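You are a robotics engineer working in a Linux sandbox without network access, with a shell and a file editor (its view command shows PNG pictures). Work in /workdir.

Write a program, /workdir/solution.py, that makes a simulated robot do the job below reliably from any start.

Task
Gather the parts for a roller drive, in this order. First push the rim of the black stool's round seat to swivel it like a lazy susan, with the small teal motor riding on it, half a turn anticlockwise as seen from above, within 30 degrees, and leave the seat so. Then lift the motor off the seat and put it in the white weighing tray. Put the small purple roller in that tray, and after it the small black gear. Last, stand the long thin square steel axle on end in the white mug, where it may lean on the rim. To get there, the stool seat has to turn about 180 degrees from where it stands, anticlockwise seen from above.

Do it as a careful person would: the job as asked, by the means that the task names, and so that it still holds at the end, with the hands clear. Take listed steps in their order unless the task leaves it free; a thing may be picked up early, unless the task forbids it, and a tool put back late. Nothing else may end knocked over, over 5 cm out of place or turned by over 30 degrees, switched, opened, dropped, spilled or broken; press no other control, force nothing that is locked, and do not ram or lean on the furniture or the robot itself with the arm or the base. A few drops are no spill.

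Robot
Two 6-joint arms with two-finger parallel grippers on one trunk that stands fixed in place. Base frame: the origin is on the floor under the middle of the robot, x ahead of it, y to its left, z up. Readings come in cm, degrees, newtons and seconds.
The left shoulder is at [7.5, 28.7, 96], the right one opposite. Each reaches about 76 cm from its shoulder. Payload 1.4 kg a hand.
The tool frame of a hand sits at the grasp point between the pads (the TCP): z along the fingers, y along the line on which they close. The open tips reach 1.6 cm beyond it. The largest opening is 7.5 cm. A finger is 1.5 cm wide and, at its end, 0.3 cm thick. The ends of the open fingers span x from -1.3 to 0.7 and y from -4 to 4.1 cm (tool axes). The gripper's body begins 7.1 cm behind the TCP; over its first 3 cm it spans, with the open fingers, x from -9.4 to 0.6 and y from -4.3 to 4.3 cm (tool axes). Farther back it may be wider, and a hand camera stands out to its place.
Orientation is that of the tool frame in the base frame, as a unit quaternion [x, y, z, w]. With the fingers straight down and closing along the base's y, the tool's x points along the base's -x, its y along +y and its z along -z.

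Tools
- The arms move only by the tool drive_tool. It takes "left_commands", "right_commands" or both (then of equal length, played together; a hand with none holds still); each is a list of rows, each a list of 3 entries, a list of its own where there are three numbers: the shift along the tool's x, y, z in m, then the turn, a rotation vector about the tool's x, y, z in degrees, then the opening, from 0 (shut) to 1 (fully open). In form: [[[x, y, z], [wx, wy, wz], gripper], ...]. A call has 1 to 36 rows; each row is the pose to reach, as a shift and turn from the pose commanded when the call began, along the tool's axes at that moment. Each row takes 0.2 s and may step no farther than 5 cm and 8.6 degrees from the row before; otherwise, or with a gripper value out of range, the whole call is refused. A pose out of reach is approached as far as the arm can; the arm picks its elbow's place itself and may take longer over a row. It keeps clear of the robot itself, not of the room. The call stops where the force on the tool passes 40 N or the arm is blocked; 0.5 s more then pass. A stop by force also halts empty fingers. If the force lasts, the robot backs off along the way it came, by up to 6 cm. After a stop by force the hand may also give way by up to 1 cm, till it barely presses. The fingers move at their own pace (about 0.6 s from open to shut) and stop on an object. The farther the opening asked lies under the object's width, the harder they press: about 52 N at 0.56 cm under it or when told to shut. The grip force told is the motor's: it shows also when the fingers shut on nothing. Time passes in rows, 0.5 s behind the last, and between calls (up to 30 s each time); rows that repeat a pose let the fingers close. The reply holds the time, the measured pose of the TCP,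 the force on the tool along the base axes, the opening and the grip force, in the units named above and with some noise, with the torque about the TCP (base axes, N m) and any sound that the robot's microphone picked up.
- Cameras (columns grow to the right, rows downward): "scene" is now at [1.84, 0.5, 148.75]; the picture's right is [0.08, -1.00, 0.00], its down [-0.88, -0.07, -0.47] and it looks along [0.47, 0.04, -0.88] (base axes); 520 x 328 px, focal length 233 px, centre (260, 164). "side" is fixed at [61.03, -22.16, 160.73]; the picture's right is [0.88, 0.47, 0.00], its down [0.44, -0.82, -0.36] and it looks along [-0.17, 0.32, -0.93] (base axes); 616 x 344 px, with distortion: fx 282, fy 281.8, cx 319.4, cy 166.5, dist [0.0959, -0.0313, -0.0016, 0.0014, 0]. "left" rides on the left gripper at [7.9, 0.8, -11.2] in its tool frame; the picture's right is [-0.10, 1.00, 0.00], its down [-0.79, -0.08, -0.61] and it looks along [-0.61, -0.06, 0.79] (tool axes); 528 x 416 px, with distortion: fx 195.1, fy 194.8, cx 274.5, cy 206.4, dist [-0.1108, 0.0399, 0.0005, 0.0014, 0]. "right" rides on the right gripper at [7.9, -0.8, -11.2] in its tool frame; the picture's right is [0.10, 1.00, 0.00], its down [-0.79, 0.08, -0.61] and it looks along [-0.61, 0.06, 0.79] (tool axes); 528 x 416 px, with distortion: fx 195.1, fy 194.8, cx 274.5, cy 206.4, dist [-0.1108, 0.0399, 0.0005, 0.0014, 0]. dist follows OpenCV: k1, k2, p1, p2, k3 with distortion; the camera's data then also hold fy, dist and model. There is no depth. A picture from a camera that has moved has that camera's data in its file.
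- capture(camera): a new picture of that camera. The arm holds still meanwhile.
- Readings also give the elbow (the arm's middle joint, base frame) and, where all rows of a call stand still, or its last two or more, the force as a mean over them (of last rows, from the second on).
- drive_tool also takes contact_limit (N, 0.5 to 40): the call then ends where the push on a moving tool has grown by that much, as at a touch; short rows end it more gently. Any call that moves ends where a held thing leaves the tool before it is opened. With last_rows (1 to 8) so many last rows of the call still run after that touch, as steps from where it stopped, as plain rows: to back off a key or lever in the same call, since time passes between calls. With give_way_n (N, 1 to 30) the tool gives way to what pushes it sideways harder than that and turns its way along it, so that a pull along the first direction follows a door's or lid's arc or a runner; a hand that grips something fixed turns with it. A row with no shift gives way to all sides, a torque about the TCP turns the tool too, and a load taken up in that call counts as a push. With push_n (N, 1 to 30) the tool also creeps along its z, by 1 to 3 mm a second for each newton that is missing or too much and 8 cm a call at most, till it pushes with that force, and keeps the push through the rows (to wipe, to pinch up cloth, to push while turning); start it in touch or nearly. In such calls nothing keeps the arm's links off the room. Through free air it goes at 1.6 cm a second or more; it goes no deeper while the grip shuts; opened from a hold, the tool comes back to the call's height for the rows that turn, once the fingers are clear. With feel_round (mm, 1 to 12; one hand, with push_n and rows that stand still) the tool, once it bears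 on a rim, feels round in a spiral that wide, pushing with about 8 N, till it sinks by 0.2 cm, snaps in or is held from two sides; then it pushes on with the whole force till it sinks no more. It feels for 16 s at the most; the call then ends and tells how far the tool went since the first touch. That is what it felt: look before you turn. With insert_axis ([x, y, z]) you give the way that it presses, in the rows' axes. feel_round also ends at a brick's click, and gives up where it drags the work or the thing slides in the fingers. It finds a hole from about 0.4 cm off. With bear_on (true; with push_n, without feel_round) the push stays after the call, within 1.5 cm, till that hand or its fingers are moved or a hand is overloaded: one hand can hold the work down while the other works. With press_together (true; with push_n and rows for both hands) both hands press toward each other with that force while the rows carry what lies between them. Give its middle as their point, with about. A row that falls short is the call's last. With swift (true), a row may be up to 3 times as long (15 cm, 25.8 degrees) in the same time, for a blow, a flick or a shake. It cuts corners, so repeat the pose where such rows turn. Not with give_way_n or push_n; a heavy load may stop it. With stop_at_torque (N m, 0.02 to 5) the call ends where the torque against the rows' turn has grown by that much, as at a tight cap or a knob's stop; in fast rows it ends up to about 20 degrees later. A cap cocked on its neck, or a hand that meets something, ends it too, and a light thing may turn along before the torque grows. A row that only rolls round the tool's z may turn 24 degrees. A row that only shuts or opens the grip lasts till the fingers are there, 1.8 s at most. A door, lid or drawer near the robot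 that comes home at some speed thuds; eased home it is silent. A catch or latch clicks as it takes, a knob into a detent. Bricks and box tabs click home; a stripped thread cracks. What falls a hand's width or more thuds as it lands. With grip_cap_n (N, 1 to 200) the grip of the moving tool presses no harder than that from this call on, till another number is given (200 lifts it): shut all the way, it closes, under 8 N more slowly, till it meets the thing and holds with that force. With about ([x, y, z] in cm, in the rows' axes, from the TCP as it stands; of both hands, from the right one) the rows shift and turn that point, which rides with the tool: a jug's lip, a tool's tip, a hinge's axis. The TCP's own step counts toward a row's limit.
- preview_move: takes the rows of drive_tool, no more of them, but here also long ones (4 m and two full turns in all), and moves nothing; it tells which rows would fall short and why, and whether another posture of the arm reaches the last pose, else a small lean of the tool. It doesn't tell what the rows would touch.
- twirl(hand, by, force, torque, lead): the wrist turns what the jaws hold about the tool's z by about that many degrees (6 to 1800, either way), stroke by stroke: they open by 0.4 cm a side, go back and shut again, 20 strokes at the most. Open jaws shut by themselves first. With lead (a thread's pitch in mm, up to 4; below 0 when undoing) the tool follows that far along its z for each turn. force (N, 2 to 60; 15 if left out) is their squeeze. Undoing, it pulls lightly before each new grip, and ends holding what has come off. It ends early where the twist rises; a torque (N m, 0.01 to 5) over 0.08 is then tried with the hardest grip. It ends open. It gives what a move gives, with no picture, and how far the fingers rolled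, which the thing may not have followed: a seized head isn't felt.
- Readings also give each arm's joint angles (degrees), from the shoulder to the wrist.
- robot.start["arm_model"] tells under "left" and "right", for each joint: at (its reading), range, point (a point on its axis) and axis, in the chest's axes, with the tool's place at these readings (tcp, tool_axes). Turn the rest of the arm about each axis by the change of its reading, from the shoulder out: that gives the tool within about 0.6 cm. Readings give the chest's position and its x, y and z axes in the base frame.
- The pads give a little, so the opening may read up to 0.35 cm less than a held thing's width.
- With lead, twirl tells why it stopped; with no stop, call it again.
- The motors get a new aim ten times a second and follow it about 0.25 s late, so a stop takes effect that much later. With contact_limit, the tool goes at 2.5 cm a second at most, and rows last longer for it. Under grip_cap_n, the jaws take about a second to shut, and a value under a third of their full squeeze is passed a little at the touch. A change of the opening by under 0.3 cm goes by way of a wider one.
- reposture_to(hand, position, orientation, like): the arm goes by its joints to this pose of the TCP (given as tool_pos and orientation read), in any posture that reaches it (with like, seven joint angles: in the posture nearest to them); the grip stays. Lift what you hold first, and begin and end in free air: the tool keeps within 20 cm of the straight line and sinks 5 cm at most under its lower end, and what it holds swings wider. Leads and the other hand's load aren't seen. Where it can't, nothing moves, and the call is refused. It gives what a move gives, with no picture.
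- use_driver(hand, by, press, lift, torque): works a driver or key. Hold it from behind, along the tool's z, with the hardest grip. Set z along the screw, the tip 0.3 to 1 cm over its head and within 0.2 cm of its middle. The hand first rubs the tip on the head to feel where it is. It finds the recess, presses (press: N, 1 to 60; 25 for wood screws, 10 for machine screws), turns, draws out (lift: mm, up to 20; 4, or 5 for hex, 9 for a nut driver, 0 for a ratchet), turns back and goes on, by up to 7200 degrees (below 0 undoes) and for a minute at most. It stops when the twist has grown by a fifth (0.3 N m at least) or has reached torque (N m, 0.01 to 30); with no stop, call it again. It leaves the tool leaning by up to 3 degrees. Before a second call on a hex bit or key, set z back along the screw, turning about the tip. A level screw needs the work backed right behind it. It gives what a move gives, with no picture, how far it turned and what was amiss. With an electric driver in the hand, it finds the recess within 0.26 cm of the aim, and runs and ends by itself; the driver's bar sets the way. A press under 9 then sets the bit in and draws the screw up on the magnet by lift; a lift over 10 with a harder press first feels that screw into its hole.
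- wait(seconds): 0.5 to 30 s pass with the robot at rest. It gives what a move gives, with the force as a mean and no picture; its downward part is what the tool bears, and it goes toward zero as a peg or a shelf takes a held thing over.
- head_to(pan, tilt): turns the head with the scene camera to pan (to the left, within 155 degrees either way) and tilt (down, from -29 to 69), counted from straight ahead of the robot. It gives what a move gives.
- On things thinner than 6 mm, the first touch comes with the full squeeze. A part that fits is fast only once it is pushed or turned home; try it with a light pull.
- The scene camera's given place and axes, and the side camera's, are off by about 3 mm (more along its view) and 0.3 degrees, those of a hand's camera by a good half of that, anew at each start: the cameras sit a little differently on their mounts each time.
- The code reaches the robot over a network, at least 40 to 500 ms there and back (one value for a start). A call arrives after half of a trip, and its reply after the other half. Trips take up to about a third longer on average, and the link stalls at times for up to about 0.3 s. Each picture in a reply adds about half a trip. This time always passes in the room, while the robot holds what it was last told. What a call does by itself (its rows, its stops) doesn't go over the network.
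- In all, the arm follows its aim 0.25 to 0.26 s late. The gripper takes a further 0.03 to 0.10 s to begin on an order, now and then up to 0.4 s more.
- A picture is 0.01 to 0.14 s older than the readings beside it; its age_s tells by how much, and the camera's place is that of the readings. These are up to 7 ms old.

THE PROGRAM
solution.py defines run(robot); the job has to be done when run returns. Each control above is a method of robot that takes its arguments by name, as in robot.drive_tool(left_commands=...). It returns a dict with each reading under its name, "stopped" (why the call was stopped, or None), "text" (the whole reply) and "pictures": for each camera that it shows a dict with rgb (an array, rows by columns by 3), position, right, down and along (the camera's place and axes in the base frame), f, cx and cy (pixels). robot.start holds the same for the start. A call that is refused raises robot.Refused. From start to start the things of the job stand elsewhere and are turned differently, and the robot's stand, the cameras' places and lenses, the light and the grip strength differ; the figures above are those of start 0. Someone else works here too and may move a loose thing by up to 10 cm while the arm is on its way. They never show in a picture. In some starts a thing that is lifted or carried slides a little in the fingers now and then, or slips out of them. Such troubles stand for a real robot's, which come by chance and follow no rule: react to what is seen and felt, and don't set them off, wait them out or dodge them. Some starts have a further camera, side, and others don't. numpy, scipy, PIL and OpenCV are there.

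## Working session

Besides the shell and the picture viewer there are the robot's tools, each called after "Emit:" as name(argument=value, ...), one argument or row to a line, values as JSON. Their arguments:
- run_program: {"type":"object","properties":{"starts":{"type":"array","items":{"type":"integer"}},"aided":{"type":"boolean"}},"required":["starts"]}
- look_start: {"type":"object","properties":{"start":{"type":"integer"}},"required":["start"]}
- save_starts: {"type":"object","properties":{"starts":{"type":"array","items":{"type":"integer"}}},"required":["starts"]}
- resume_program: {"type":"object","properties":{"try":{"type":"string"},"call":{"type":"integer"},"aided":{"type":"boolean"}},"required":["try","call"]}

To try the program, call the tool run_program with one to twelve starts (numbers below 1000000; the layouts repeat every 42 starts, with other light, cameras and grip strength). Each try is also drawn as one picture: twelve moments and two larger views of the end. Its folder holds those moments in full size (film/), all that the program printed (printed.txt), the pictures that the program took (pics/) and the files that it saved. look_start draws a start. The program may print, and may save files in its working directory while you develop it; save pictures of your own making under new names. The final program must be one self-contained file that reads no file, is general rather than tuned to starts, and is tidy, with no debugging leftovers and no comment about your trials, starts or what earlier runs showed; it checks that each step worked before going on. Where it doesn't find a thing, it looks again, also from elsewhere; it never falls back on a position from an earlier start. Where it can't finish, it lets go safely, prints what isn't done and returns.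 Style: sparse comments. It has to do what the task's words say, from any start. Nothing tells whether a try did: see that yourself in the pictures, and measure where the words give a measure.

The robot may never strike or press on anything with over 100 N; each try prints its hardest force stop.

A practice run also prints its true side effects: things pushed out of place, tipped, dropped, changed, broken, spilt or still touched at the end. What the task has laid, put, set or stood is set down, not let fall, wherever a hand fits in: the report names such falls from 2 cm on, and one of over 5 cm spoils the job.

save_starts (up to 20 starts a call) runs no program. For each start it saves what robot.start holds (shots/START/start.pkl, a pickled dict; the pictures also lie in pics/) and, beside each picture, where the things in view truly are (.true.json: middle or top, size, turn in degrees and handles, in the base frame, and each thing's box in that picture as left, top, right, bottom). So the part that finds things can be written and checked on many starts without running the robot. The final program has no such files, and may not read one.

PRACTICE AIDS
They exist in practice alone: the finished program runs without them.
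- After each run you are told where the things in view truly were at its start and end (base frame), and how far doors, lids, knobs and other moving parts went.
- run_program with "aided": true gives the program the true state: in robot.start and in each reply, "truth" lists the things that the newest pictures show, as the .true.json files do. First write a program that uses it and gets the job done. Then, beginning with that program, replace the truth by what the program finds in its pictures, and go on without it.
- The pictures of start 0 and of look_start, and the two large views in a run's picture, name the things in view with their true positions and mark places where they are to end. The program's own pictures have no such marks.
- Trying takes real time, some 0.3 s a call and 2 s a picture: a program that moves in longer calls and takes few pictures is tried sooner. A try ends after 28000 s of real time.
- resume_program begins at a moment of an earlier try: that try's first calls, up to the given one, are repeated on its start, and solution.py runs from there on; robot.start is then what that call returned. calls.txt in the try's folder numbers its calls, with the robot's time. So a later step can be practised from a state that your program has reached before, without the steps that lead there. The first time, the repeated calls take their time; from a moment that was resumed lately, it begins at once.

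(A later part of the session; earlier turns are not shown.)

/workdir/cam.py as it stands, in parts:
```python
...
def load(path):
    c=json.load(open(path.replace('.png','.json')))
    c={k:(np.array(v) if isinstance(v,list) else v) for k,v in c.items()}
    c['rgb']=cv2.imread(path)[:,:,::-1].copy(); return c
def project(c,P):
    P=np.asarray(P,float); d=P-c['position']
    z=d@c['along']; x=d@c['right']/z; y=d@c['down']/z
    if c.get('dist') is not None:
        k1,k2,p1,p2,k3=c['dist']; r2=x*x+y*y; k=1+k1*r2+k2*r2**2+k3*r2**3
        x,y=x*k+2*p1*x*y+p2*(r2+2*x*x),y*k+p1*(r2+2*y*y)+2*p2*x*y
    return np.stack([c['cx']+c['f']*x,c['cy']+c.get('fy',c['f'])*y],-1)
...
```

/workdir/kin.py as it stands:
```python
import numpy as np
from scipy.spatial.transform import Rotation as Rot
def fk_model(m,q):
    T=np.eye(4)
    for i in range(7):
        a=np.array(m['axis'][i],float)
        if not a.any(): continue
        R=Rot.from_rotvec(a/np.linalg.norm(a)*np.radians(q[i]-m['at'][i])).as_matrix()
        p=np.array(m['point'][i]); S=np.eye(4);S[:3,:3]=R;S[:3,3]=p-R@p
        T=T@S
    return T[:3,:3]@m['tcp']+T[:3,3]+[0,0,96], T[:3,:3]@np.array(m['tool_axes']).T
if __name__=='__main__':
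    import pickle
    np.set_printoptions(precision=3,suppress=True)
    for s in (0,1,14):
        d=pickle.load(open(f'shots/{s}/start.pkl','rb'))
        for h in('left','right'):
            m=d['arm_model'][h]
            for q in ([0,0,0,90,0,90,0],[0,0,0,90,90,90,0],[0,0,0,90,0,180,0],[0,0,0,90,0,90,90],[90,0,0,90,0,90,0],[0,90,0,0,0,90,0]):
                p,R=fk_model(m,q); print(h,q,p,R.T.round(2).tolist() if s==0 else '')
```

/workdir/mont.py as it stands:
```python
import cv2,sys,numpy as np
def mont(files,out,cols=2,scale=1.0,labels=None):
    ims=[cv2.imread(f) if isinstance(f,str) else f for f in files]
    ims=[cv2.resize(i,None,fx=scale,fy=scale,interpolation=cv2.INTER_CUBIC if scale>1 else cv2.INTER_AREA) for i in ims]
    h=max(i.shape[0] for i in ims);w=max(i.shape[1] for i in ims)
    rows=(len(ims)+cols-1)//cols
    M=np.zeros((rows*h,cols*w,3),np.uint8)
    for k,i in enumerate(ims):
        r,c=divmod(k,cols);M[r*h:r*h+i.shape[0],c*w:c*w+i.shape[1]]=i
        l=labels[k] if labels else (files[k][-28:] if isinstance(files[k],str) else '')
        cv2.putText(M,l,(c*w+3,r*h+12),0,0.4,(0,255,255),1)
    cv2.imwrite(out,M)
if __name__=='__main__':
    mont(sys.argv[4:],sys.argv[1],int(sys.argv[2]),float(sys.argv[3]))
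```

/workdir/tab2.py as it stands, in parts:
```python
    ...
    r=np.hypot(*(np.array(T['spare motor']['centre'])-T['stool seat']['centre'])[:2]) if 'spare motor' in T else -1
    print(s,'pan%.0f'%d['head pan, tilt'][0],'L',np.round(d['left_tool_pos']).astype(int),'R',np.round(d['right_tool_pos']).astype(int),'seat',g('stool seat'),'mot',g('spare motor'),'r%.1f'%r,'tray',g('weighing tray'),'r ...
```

View /workdir/v/a.png

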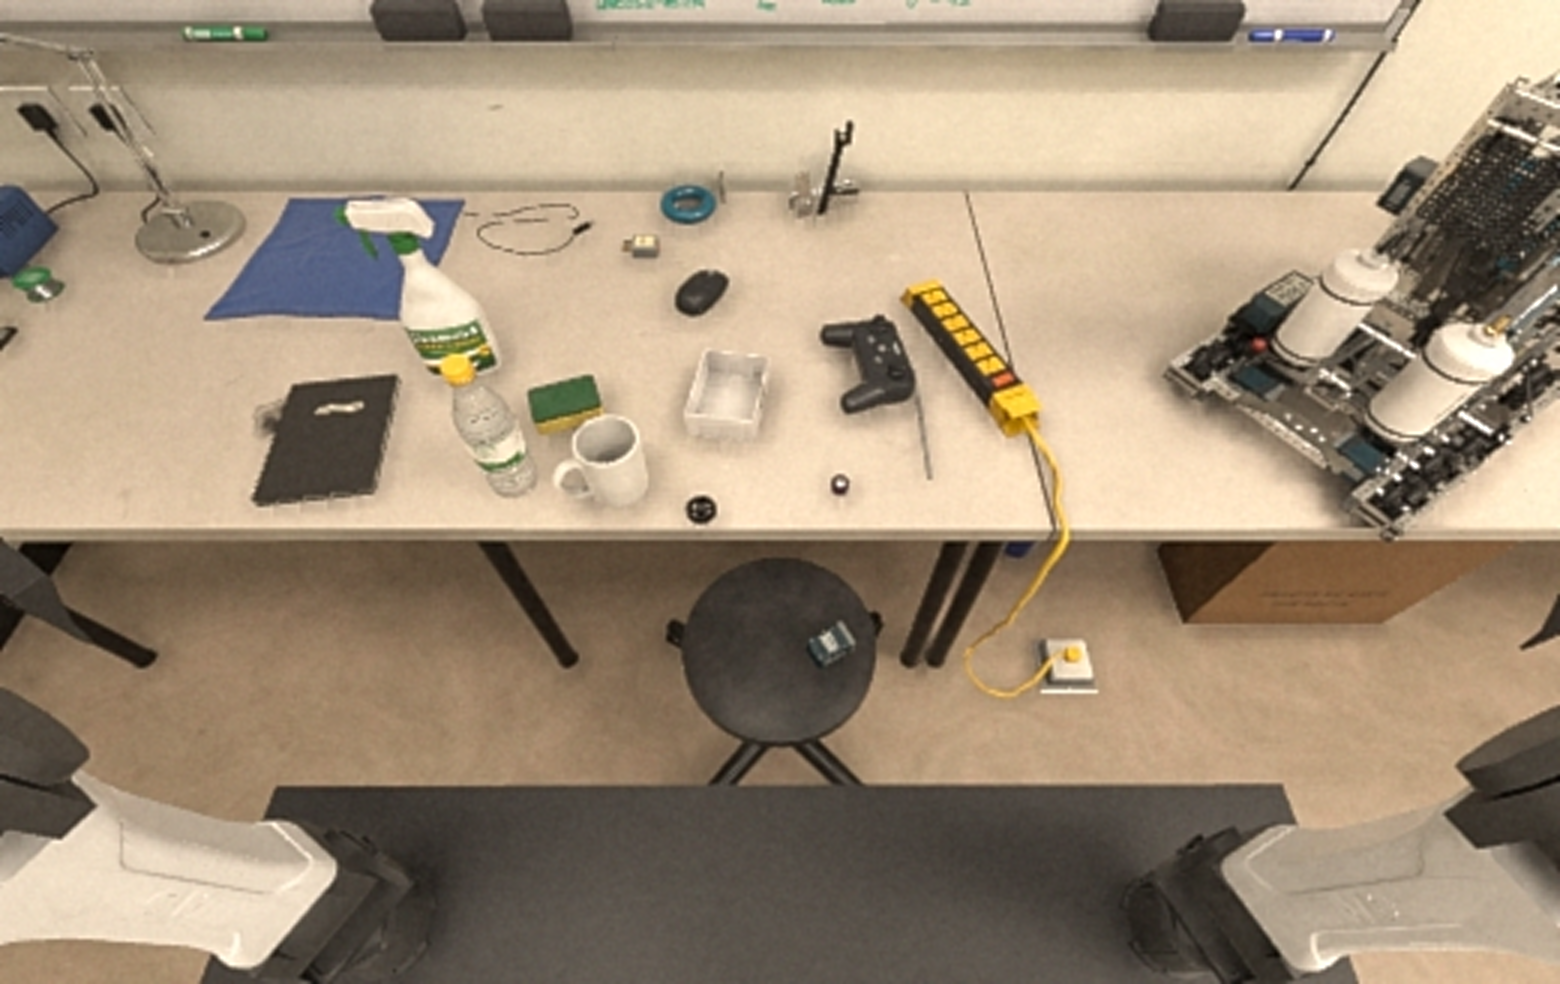

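View /workdir/v/b.png

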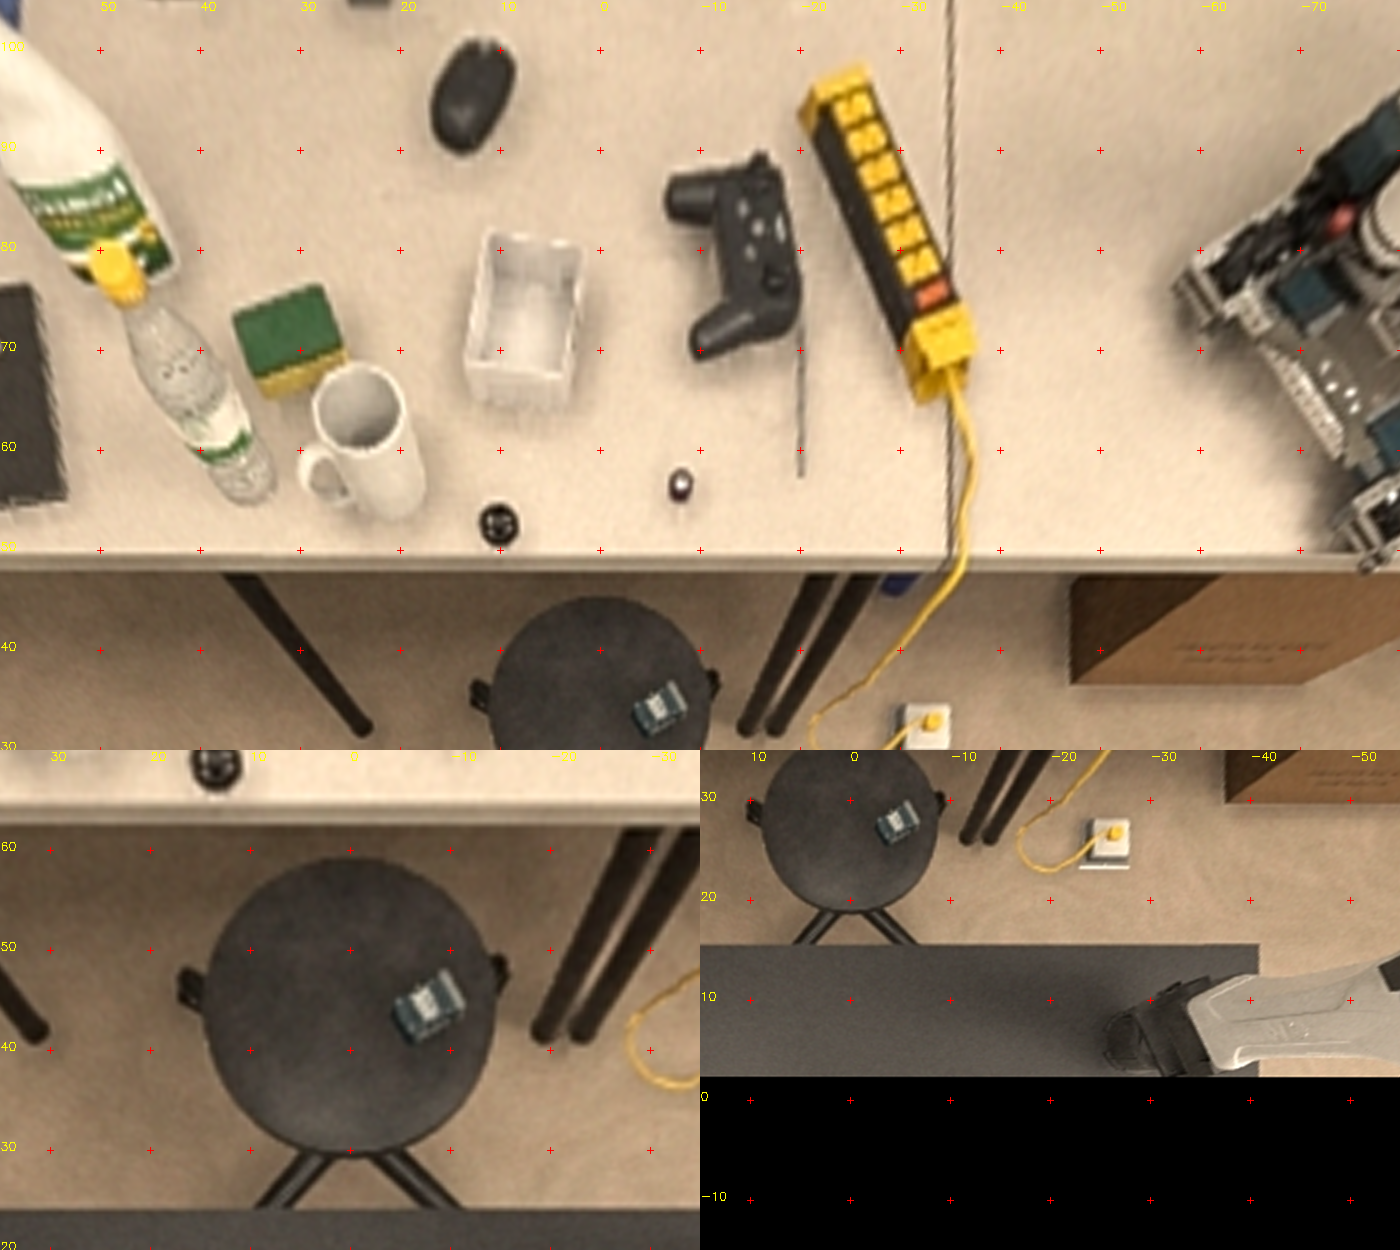

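```bash
cd /workdir; cat > t1.py <<'E'
from cam import *
from kin import *
import pickle
M=pickle.load(open('shots/0/start.pkl','rb'))['arm_model']['left']
def plane(c,o,u,v,ur,vr,res=0.05):
    U,V=np.meshgrid(np.arange(*ur,res),np.arange(*vr,res))
    uv=(project(c,o+U[...,None]*u+V[...,None]*v)-.5).astype(np.float32)
    im=cv2.remap(c['rgb'][:,:,::-1].copy(),uv[...,0],uv[...,1],cv2.INTER_CUBIC)
    im=(255*(im/255.)**0.6).astype(np.uint8)
    for a in range(ur[0],ur[1],2):
        for b in range(vr[0],vr[1],2):
            p=(int((a-ur[0])/res),int((b-vr[0])/res)); cv2.drawMarker(im,p,(0,0,255),0,8 if a%10==0 and b%10==0 else 2)
        cv2.putText(im,str(a),(int((a-ur[0])/res)-8,10),0,0.35,(255,0,0))
    for b in range(vr[0],vr[1],2): cv2.putText(im,str(b),(0,int((b-vr[0])/res)+4),0,0.35,(255,0,0))
    return im
out=[]
p,R=fk_model(M,[59.9, -19.7, 0.0, 109.9, 0.3, 90.3, -0.1])
out.append(plane(load('runs/004_start0/pics/009_scene.png'),p-4.4*R[:,0],R[:,2],R[:,1],(-34,6),(-14,14)))
out.append(plane(load('runs/004_start0/pics/010_side.png'),p-4.4*R[:,0],R[:,2],R[:,1],(-34,6),(-14,14)))
p,R=fk_model(M,[60.4, -20.3, 0.0, 110.5, -0.2, 90.3, 90.1])
out.append(plane(load('runs/004_start0/pics/019_scene.png'),p,R[:,2],R[:,0],(-34,6),(-14,14)))
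out.append(plane(load('runs/004_start0/pics/020_side.png'),p,R[:,2],R[:,0],(-34,6),(-14,14)))
cv2.imwrite('v/a.png',np.vstack([np.hstack(out[:2]),np.hstack(out[2:])]))
E
python3 t1.py; python3 mont.py v/b.png 3 1.1 runs/004_start0/pics/0{16,21,26}_left.png runs/004_start0/pics/0{10,15,25}_side.png
```

```text
(no output)
```

View /workdir/v/a.png

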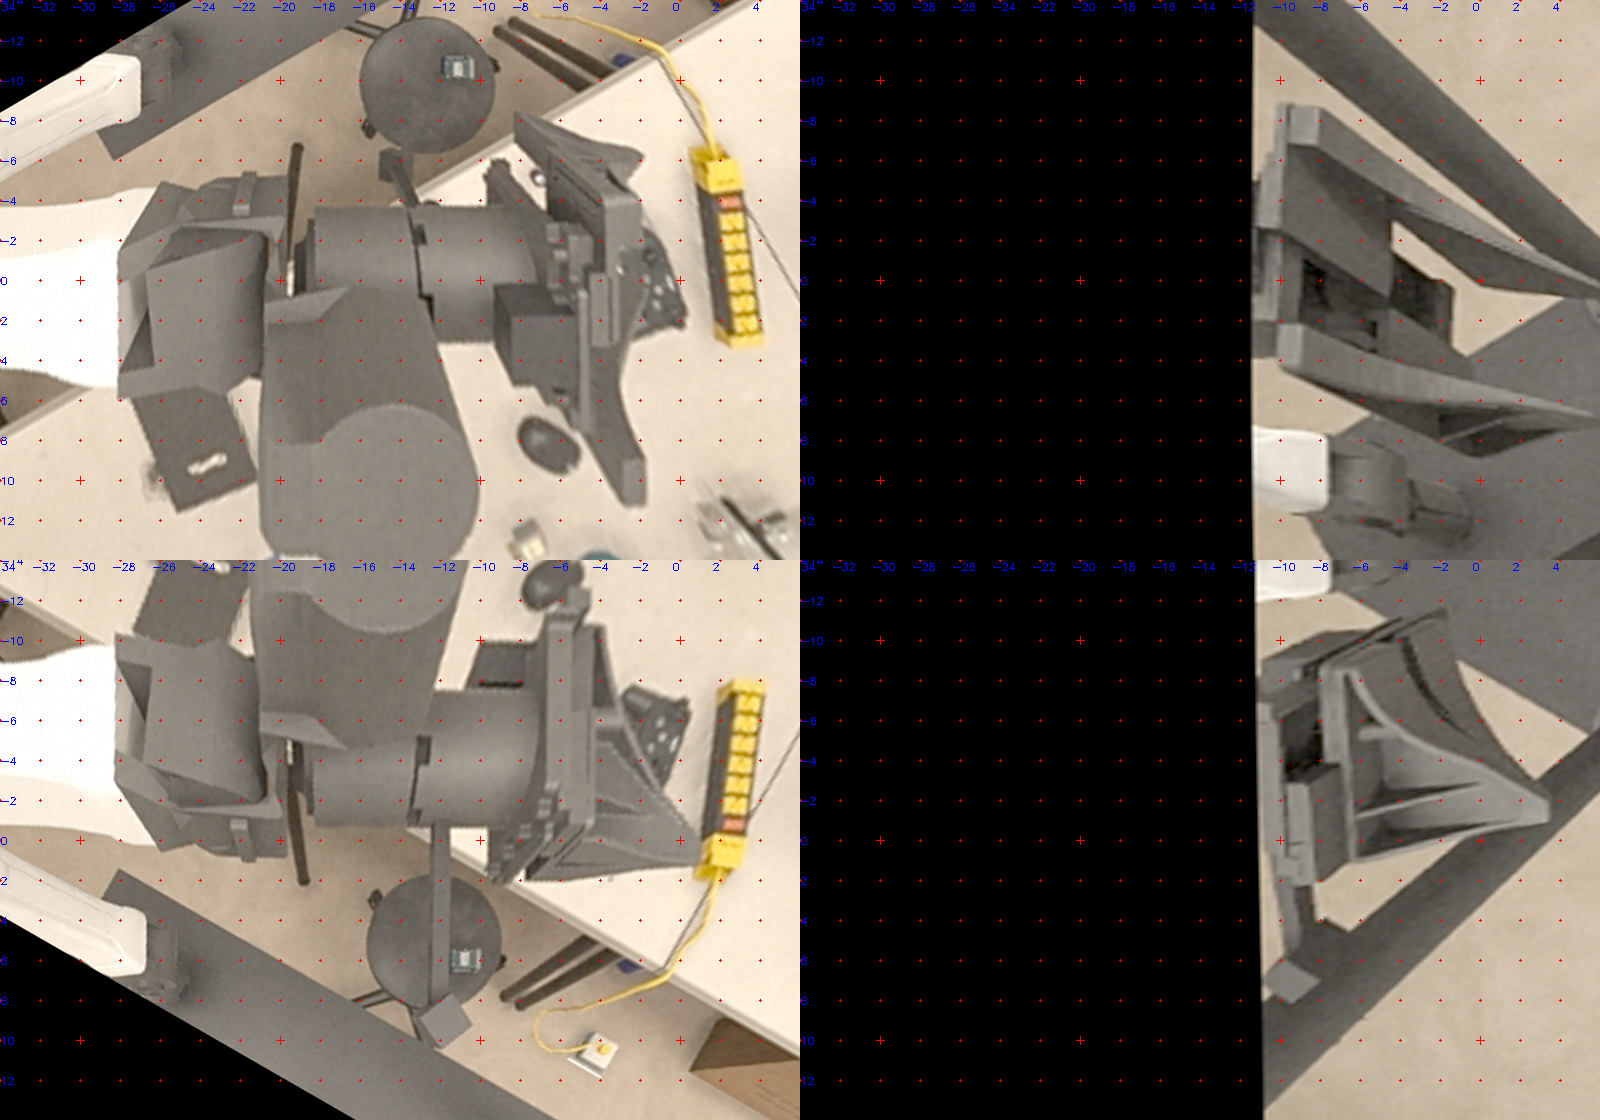

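View /workdir/v/b.png

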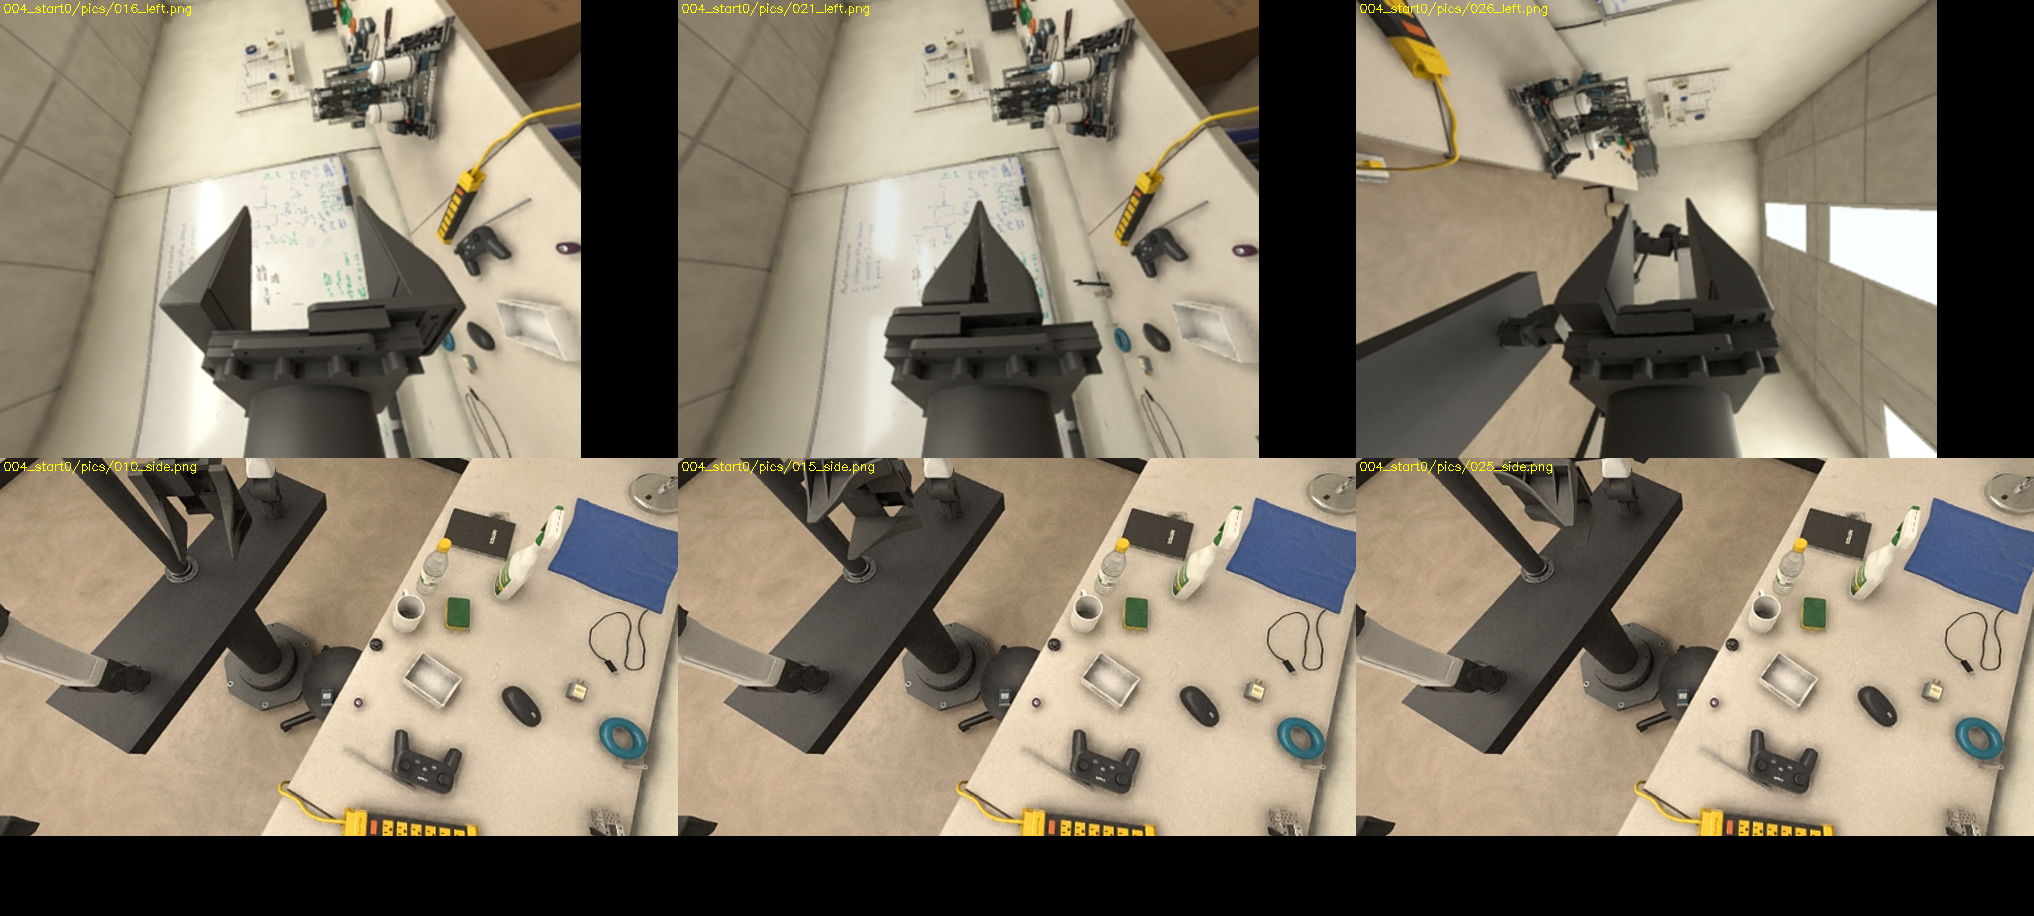

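```bash
cd /workdir; mkdir -p src; cat > src/a_geom.py <<'E'
"""Swivels the stool seat, puts motor, roller and gear in the tray and stands the axle in the mug.

Lengths are in cm and angles in degrees, in the base frame unless said otherwise.
"""
import cv2
import numpy as np
from scipy import ndimage, optimize
from scipy.spatial.transform import Rotation

UP = np.array([0.0, 0.0, 1.0])


def unit(v):
    v = np.asarray(v, float)
    return v / np.maximum(np.linalg.norm(v, axis=-1, keepdims=True), 1e-9)


def norm(v):
    return np.linalg.norm(v, axis=-1)


def wrap(angle, period=360.0):
    return (angle + period / 2) % period - period / 2


def heading(angle):
    a = np.radians(angle)
    return np.stack([np.cos(a), np.sin(a), np.zeros_like(a)], -1)


def bearing(v):
    return np.degrees(np.arctan2(v[..., 1], v[..., 0]))


def at_height(p, z):
    p = np.array(p, float)
    p[..., 2] = z
    return p


def rot(axis, angle):
    """Rotation matrices about the x (0), y (1) or z (2) axis."""
    a = np.radians(np.asarray(angle, float))
    m = np.zeros(a.shape + (3, 3))
    i, j = (axis + 1) % 3, (axis + 2) % 3
    m[..., axis, axis] = 1
    m[..., i, i] = m[..., j, j] = np.cos(a)
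    m[..., j, i] = np.sin(a)
    m[..., i, j] = -np.sin(a)
    return m


def rotvec(m):
    return Rotation.from_matrix(m).as_rotvec(degrees=True)


def turn(v):
    return Rotation.from_rotvec(v, degrees=True).as_matrix()


def combos(*values):
    return [g.ravel() for g in np.meshgrid(*[np.asarray(v, float) for v in values], indexing="ij")]


# Kinematics. Joints, alike for both arms: yaw, shoulder, elbow, wrist pitch, wrist yaw, roll.
SIDE = {"left": 1.0, "right": -1.0}
BASE = {hand: np.array([6.0, 30.0 * s, 96.0]) for hand, s in SIDE.items()}
SHOULDER_OUT, UPPER_ARM, FOREARM, ELBOW_BEND, WRIST_LINK = 2.0, 26.4, 25.224, 13.76, 7.4
WRIST_TO_TCP = np.array([4.4, 0.0, 16.63])
TOOL_AHEAD = rot(1, 90)
JOINT_LOW = np.array([-140.0, -88, 20, -88, -80, -118])
JOINT_HIGH = np.array([140.0, 118, 175, 88, 80, 118])


def links(hand, q):
    """Origin and axes of upper arm, forearm, wrist link and tool."""
    q = np.asarray(q, float)
    yaw = rot(2, q[..., 0])
    shoulder = BASE[hand] + SHOULDER_OUT * yaw[..., 0]
    upper = yaw @ rot(1, q[..., 1] - 90)
    elbow = shoulder + UPPER_ARM * upper[..., 0]
    fore = upper @ rot(1, q[..., 2] - ELBOW_BEND)
    wrist = elbow + FOREARM * fore[..., 0]
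    link = fore @ rot(1, q[..., 3] + ELBOW_BEND)
    tool = link @ rot(2, q[..., 4]) @ rot(0, q[..., 5]) @ TOOL_AHEAD
    tcp = wrist + WRIST_LINK * link[..., 0] + tool @ WRIST_TO_TCP
    return (shoulder, upper), (elbow, fore), (wrist, link), (tcp, tool)


def tool_pose(hand, q):
    return links(hand, q)[3]


def solve_joints(hand, p, axes):
    """Joints for tool poses, and their least distance from a limit (negative: out of reach)."""
    w = p - axes @ WRIST_TO_TCP - BASE[hand]
    yaw = bearing(w)
    m = rot(2, -yaw) @ axes @ TOOL_AHEAD.T
    pitch = np.arctan2(-m[..., 2, 0], m[..., 0, 0])
    side = np.degrees(np.arcsin(np.clip(m[..., 1, 0], -1, 1)))
    roll = np.degrees(np.arctan2(-m[..., 1, 2], m[..., 1, 1]))
    out = norm(w[..., :2]) - SHOULDER_OUT - WRIST_LINK * np.cos(pitch)
    high = w[..., 2] + WRIST_LINK * np.sin(pitch)
    cos = (out ** 2 + high ** 2 - UPPER_ARM ** 2 - FOREARM ** 2) / (2 * UPPER_ARM * FOREARM)
    bend = np.arccos(np.clip(cos, -1, 1))
    shoulder = np.degrees(np.arctan2(out, high) - np.arctan2(FOREARM * np.sin(bend), UPPER_ARM + FOREARM * np.cos(bend)))
    elbow = np.degrees(bend) + ELBOW_BEND
    q = np.stack([yaw, shoulder, elbow, wrap(np.degrees(pitch) + 90 - shoulder - elbow), side, roll], -1)
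    slack = np.minimum(q - JOINT_LOW, JOINT_HIGH - q).min(-1)
    return q, np.where(cos > 1, slack - 100 * (cos - 1), slack)


def hand_axes(yaw, tilt=0.0, lean=0.0):
    """Fingers down, camera behind as seen along yaw; tilt swings the fingers forward, lean to the left."""
    return rot(2, yaw) @ rot(0, lean) @ rot(1, 180 - np.asarray(tilt, float))


E
cat > src/x_dev.py <<'E'
import pickle
class Dev:
    def __init__(s,robot):
        s.robot=robot; s.r=robot.start; s.log=[]; s.g={h:s.r[h+'_gripper_width']/7.5 for h in SIDE}
    def pose(s,h): return np.array(s.r[h+'_tool_pos']),Rotation.from_quat(s.r[h+'_orientation']).as_matrix()
    def q(s,h): return solve_joints(h,*s.pose(h))[0]
    def rows(s,h,P,R):
        p0,R0=s.pose(h)
        return [[(R0.T@(p-p0)/100).tolist(),rotvec(R0.T@r).tolist(),float(np.clip(s.g[h],0,1))] for p,r in zip(P,R)]
    def go(s,h,P,R,**k):
        for i in range(0,len(P),36):
            s.r=s.robot.drive_tool(**{h+'_commands':s.rows(h,P[i:i+36],R[i:i+36])},**k)
            if s.r['stopped']: print('stopped',s.r['stopped']); break
    def joints(s,h,q):
        q0=s.q(h); P,R=tool_pose(h,np.linspace(q0,q,50))
        n=int(max(norm(np.diff(P,axis=0)).max()*49/4,norm(rotvec(R[:-1].transpose(0,2,1)@R[1:])).max()*49/7))+2
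        P,R=tool_pose(h,np.linspace(q0,q,n+1)[1:])
        for i in range(0,n,20): s.go(h,P[i:i+20],R[i:i+20])
    def line(s,h,p,R=None,step=2,**k):
        p0,R0=s.pose(h); R=R0 if R is None else R; v=rotvec(R0.T@R)
        n=int(max(norm(p-p0)/step,norm(v)/6))+1; t=np.linspace(0,1,n+1)[1:,None]
        s.go(h,p0+t*(p-p0),R0@turn(t*v),**k)
    def to(s,h,p,R):
        q,m=solve_joints(h,np.array(p,float),R)
        if m<0: print('unreachable',p,q); return
        s.joints(h,q)
    def cap(s,c,tag=''):
        r=s.robot.capture(camera=c)
        s.log.append(dict(tag=tag,cam=c,pic=r['pictures'][c],truth=r.get('truth'),r={k:v for k,v in s.r.items() if k not in('pictures','truth')}))
    def save(s): pickle.dump(s.log,open('log.pkl','wb'))
E
cat > src/x_exp.py <<'E'
def run(robot):
    np.set_printoptions(precision=2,suppress=True)
    d=Dev(robot)
    d.joints('left',[60,0,90,80,0,0]); d.joints('right',[-60,0,90,80,0,0])
    d.r=robot.head_to(pan=0,tilt=52); d.cap('scene','all')
    for q,g,pan,tilt in (([20,-35,70,20,0,0],1,65,15),([20,-35,70,20,0,90],1,65,15),([20,-35,70,20,0,-90],0,65,15),([20,-35,70,20,-80,0],1,65,15),([0,20,80,70,0,0],1,45,40)):
        d.g['left']=g; d.joints('left',q); d.r=robot.head_to(pan=pan,tilt=tilt); d.cap('scene','shape')
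    d.r=robot.head_to(pan=0,tilt=52)
    for h in ('left','right'):
        s=SIDE[h]; d.g[h]=0
        for p,yaw,tilt in (([55,5*s,105],-25,30),([68,10*s,105],-20,50),([60,5*s,95],-25,35),([58,5*s,100],-60,30),([55,5*s,100],10,30),([45,0,90],-30,10)):
            d.to(h,p,hand_axes(yaw*s,tilt)); print(h,p,d.pose(h)[0]-p,d.r[h+'_contact_force']); d.cap(h,'err')
        if h=='left':
            d.to(h,[54,1,82],hand_axes(-31,20)); d.cap(h,'err')
            d.line(h,np.array([54,1,78.])); 
            for i in range(14):
                d.line(h,d.pose(h)[0]-[0,0,0.3]); print(d.pose(h)[0],d.r[h+'_contact_force'])
            d.cap(h,'err');d.cap('scene','touch');d.cap('side','touch')
            for lim in (3,6,10):
                d.line(h,np.array([54,1,80.])); 
                d.line(h,np.array([54,1,73.5]),step=0.3,contact_limit=lim); print(lim,d.pose(h)[0],d.r[h+'_contact_force'])
            d.line(h,np.array([45,1,100.]))
            d.joints(h,[0,0,90,80,0,0]);d.joints(h,[60,0,90,80,0,0])
    d.save()
E
cat src/a_geom.py src/x_dev.py src/x_exp.py > solution.py; python3 -c "
from solution import *
q=np.array([[-40.14,9.5,83.62,86.53,.24,-40.08],[10,20,50,-30,40,100]])
p,R=tool_pose('left',q);print(p,R[0].round(3),solve_joints('left',p,R))"
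```

```text
[[ 25.56867699   9.88364738 102.63339904]
 [ 45.4901724   51.18824003 148.61032375]] [[-1.     0.001  0.007]
 [ 0.001  1.    -0.001]
 [-0.007 -0.001 -1.   ]] (array([[-40.14,   9.5 ,  83.62,  86.53,   0.24, -40.08],
       [ 10.  ,  20.  ,  50.  , -30.  ,  40.  , 100.  ]]), array([ 1.47, 18.  ]))
```

Emit:
run_program(
  starts=[0],
  aided=true,
)

```text
start 0: the program ran to its end; ended at 91 s after 67 calls; force stops 0; side effects: none; picture: runs/005_start0/film.png
truly, at the start (base frame, cm): stool seat middle [45.0, 0.0, 46.3], turned to -0.0 degrees (shut 0.0, open 360.0); spare motor middle [43.1, -7.5, 51.1], turned -151.0 degrees; weighing tray middle [70.1, 7.1, 76.2], turned -10.0 degrees; roller middle [55.3, -7.9, 75.0], turned -6.0 degrees; small spur gear middle [51.9, 10.0, 74.6], turned 155.0 degrees; square axle middle [67.1, -20.0, 74.3], turned 0.0 degrees; mug middle [55.2, 22.6, 78.7], turned 123.0 degrees; lid middle [57.0, 35.0, 95.0], turned -90.0 degrees; water bottle middle [57.0, 35.0, 84.6], turned -90.0 degrees
truly, at the end (base frame, cm): stool seat middle [45.0, 0.0, 46.3], turned to -0.0 degrees (shut 0.0, open 360.0); spare motor middle [43.1, -7.5, 51.1], turned -151.0 degrees; weighing tray middle [70.1, 7.1, 76.2], turned -10.0 degrees; roller middle [55.3, -7.9, 75.0], turned -6.0 degrees; small spur gear middle [51.9, 10.0, 74.6], turned 155.0 degrees; square axle middle [67.1, -20.0, 74.3], turned 0.0 degrees; mug middle [55.2, 22.6, 78.7], turned 123.0 degrees; lift stick middle [72.6, -16.3, 79.7], turned to -0.0 degrees (shut -24.0, open 24.0); lid middle [57.0, 35.0, 95.0], turned -90.0 degrees; water bottle middle [57.0, 35.0, 84.6], turned -90.0 degrees; game controller middle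 [76.7, -12.8, 75.9], turned -170.0 degrees; sponge middle [69.0, 30.0, 75.6]; drive stick middle [81.8, -14.7, 79.7], turned to 0.0 degrees (shut -24.0, open 24.0); power strip switch middle [71.7, -31.5, 77.7], turned to -9.0 degrees (shut -9.0, open 9.0)
truly, parts that move: stool seat turns from 0 (shut) to 360 (open) degrees: -0 at the start, -0 to -0 on the way, -0 at the end; hood flap turns from 0 (shut) to -75 (open) degrees: 0 at the start, 0 to 0 on the way, 0 at the end; surface cleaner trigger turns from 0 (shut) to 20 (open) degrees: -0 at the start, -0 to -0 on the way, -0 at the end; lift stick turns from -24 (shut) to 24 (open) degrees: -0 at the start, -0 to -0 on the way, -0 at the end; drive stick turns from -24 (shut) to 24 (open) degrees: 0 at the start, 0 to 0 on the way, 0 at the end; power strip switch turns from -9 (shut) to 9 (open) degrees: -9 at the start, -9 to -9 on the way, -9 at the end
1.92]
left [55, 5.0, 105] [-12.82  25.1   -7.01] [-0.1, 0.1, 0.4]
unreachable [68, 10.0, 105] [-17.5   59.68  13.76  56.58  -1.92   1.61]
left [68, 10.0, 105] [-25.82  20.1   -7.01] [-0.1, 0.1, 0.4]
unreachable [60, 5.0, 95] [-24.82  65.86  13.76  65.38  -0.1    0.14]
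left [60, 5.0, 95] [-17.82  25.1    2.99] [-0.1, 0.1, 0.4]
unreachable [58, 5.0, 100] [-22.98  60.83  13.76  80.67 -17.52  33.14]
left [58, 5.0, 100] [-15.82  25.1   -2.01] [-0.1, 0.1, 0.4]
unreachable [55, 5.0, 100] [-30.05  59.51  13.76  82.88  18.77 -36.05]
left [55, 5.0, 100] [-12.82  25.1   -2.01] [-0.1, 0.1, 0.4]
left [45, 0, 90] [-0.64 -0.01 -0.3 ] [-11.5, 9.3, -3.4]
[53.81  1.1  76.89] [7.2, -5.2, -0.3]
[53.82  1.08 76.6 ] [11.3, -7.7, -1.0]
[53.89  1.02 76.54] [3.4, -2.6, -0.5]
[53.8   1.07 76.08] [6.2, -4.5, 0.6]
[53.81  1.08 76.05] [9.2, -6.2, 2.7]
[53.79  1.07 76.04] [4.4, -3.0, 1.4]
[53.81  1.09 76.01] [-0.2, 0.1, 2.1]
[53.81  1.09 76.  ] [2.1, -2.3, 2.5]
[53.81  1.08 75.99] [4.4, -3.6, 3.2]
[53.82  1.07 75.97] [6.9, -5.2, 5.5]
[53.82  1.1  75.94] [8.2, -5.5, 6.5]
[53.8   1.09 75.92] [0.0, -0.9, 6.5]
[53.82  1.11 75.91] [4.2, -3.6, 7.2]
[53.78  1.07 75.86] [-1.5, 0.8, 8.2]
stopped stopped in row 3 (left hand): the force on the tool changed by as much as was asked; the commanded pose now lies on the row's line, as far along as the tool got
3 [54.16  0.93 78.14] [6.7, -4.6, -0.6]
stopped stopped in row 3 (left hand): the force on the tool changed by as much as was asked; the commanded pose now lies on the row's line, as far along as the tool got
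6 [54.24  0.9  80.34] [4.2, -2.3, 0.0]
stopped stopped in row 4 (left hand): the force on the tool changed by as much as was asked; the commanded pose now lies on the row's line, as far along as the tool got
10 [53.58  1.26 78.47] [1.0, -0.4, 0.6]
unreachable [55, -5.0, 105] [27.21 54.46 13.76 81.8  -1.11  1.92]
right [55, -5.0, 105] [-35.87 -47.75  -1.05] [-0.1, 0.2, 0.1]
unreachable [68, -10.0, 105] [17.5  59.68 13.76 56.58  1.92 -1.61]
right [68, -10.0, 105] [-48.87 -42.75  -1.05] [-0.1, 0.2, 0.1]
unreachable [60, -5.0, 95] [24.82 65.86 13.76 65.38  0.1  -0.14]
right [60, -5.0, 95] [-40.87 -47.75   8.95] [-0.1, 0.2, 0.1]
unreachable [58, -5.0, 100] [ 22.98  60.83  13.76  80.67  17.52 -33.14]
right [58, -5.0, 100] [-38.87 -47.75   3.95] [-0.1, 0.2, 0.1]
unreachable [55, -5.0, 100] [ 30.05  59.51  13.76  82.88 -18.77  36.05]
right [55, -5.0, 100] [-35.87 -47.75   3.95] [-0.1, 0.2, 0.1]
right [45, 0, 90] [ 0.69 -0.03  0.33] [2.3, 1.2, 0.9]
```

```bash
cd /workdir; cat > t1.py <<'E'
from cam import *
from solution import *
import pickle
L=[l for l in pickle.load(open('runs/005_start0/log.pkl','rb')) if l['tag']=='shape']
def plane(c,o,u,v,ur,vr,res=0.07):
    U,V=np.meshgrid(np.arange(*ur,res),np.arange(*vr,res))
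    uv=(project(c,o+U[...,None]*u+V[...,None]*v)-.5).astype(np.float32)
    im=cv2.remap(c['rgb'][:,:,::-1].copy(),uv[...,0],uv[...,1],cv2.INTER_CUBIC)
    im=(255*(im/255.)**0.7).astype(np.uint8)
    for a in range(ur[0],ur[1],2):
        for b in range(vr[0],vr[1],2):
            p=(int((a-ur[0])/res),int((b-vr[0])/res)); cv2.drawMarker(im,p,(0,0,255),0,8 if a%10==0 and b%10==0 else 2)
        cv2.putText(im,str(abs(a)),(int((a-ur[0])/res)-6,10),0,0.35,(255,0,0))
    for b in range(vr[0],vr[1],2): cv2.putText(im,str(b),(0,int((b-vr[0])/res)+4),0,0.35,(255,0,0))
    return im
out=[]
for i,l in enumerate(L):
    p=np.array(l['r']['left_tool_pos']);R=Rotation.from_quat(l['r']['left_orientation']).as_matrix()
    if i in(0,): out.append(plane(l['pic'],p,R[:,2],R[:,0],(-56,6),(-20,12)))
    if i in(1,2): out.append(plane(l['pic'],p-4.4*R[:,0],R[:,2],R[:,1],(-56,6),(-16,16)))
    if i==4: out.append(plane(l['pic'],p,R[:,2],R[:,0],(-56,6),(-20,12)))
cv2.imwrite('v/a.png',np.vstack([np.hstack(out[:2]),np.hstack(out[2:])]))
from mont import mont
mont([l['pic']['rgb'][:,:,::-1].copy() for l in (L[0],L[3],L[4])],'v/b.png',3,1.1)
E
python3 t1.py; ls runs/005_start0
```

```text
calls.txt
film
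film.png
log.pkl
pics
printed.txt
solution.py
```

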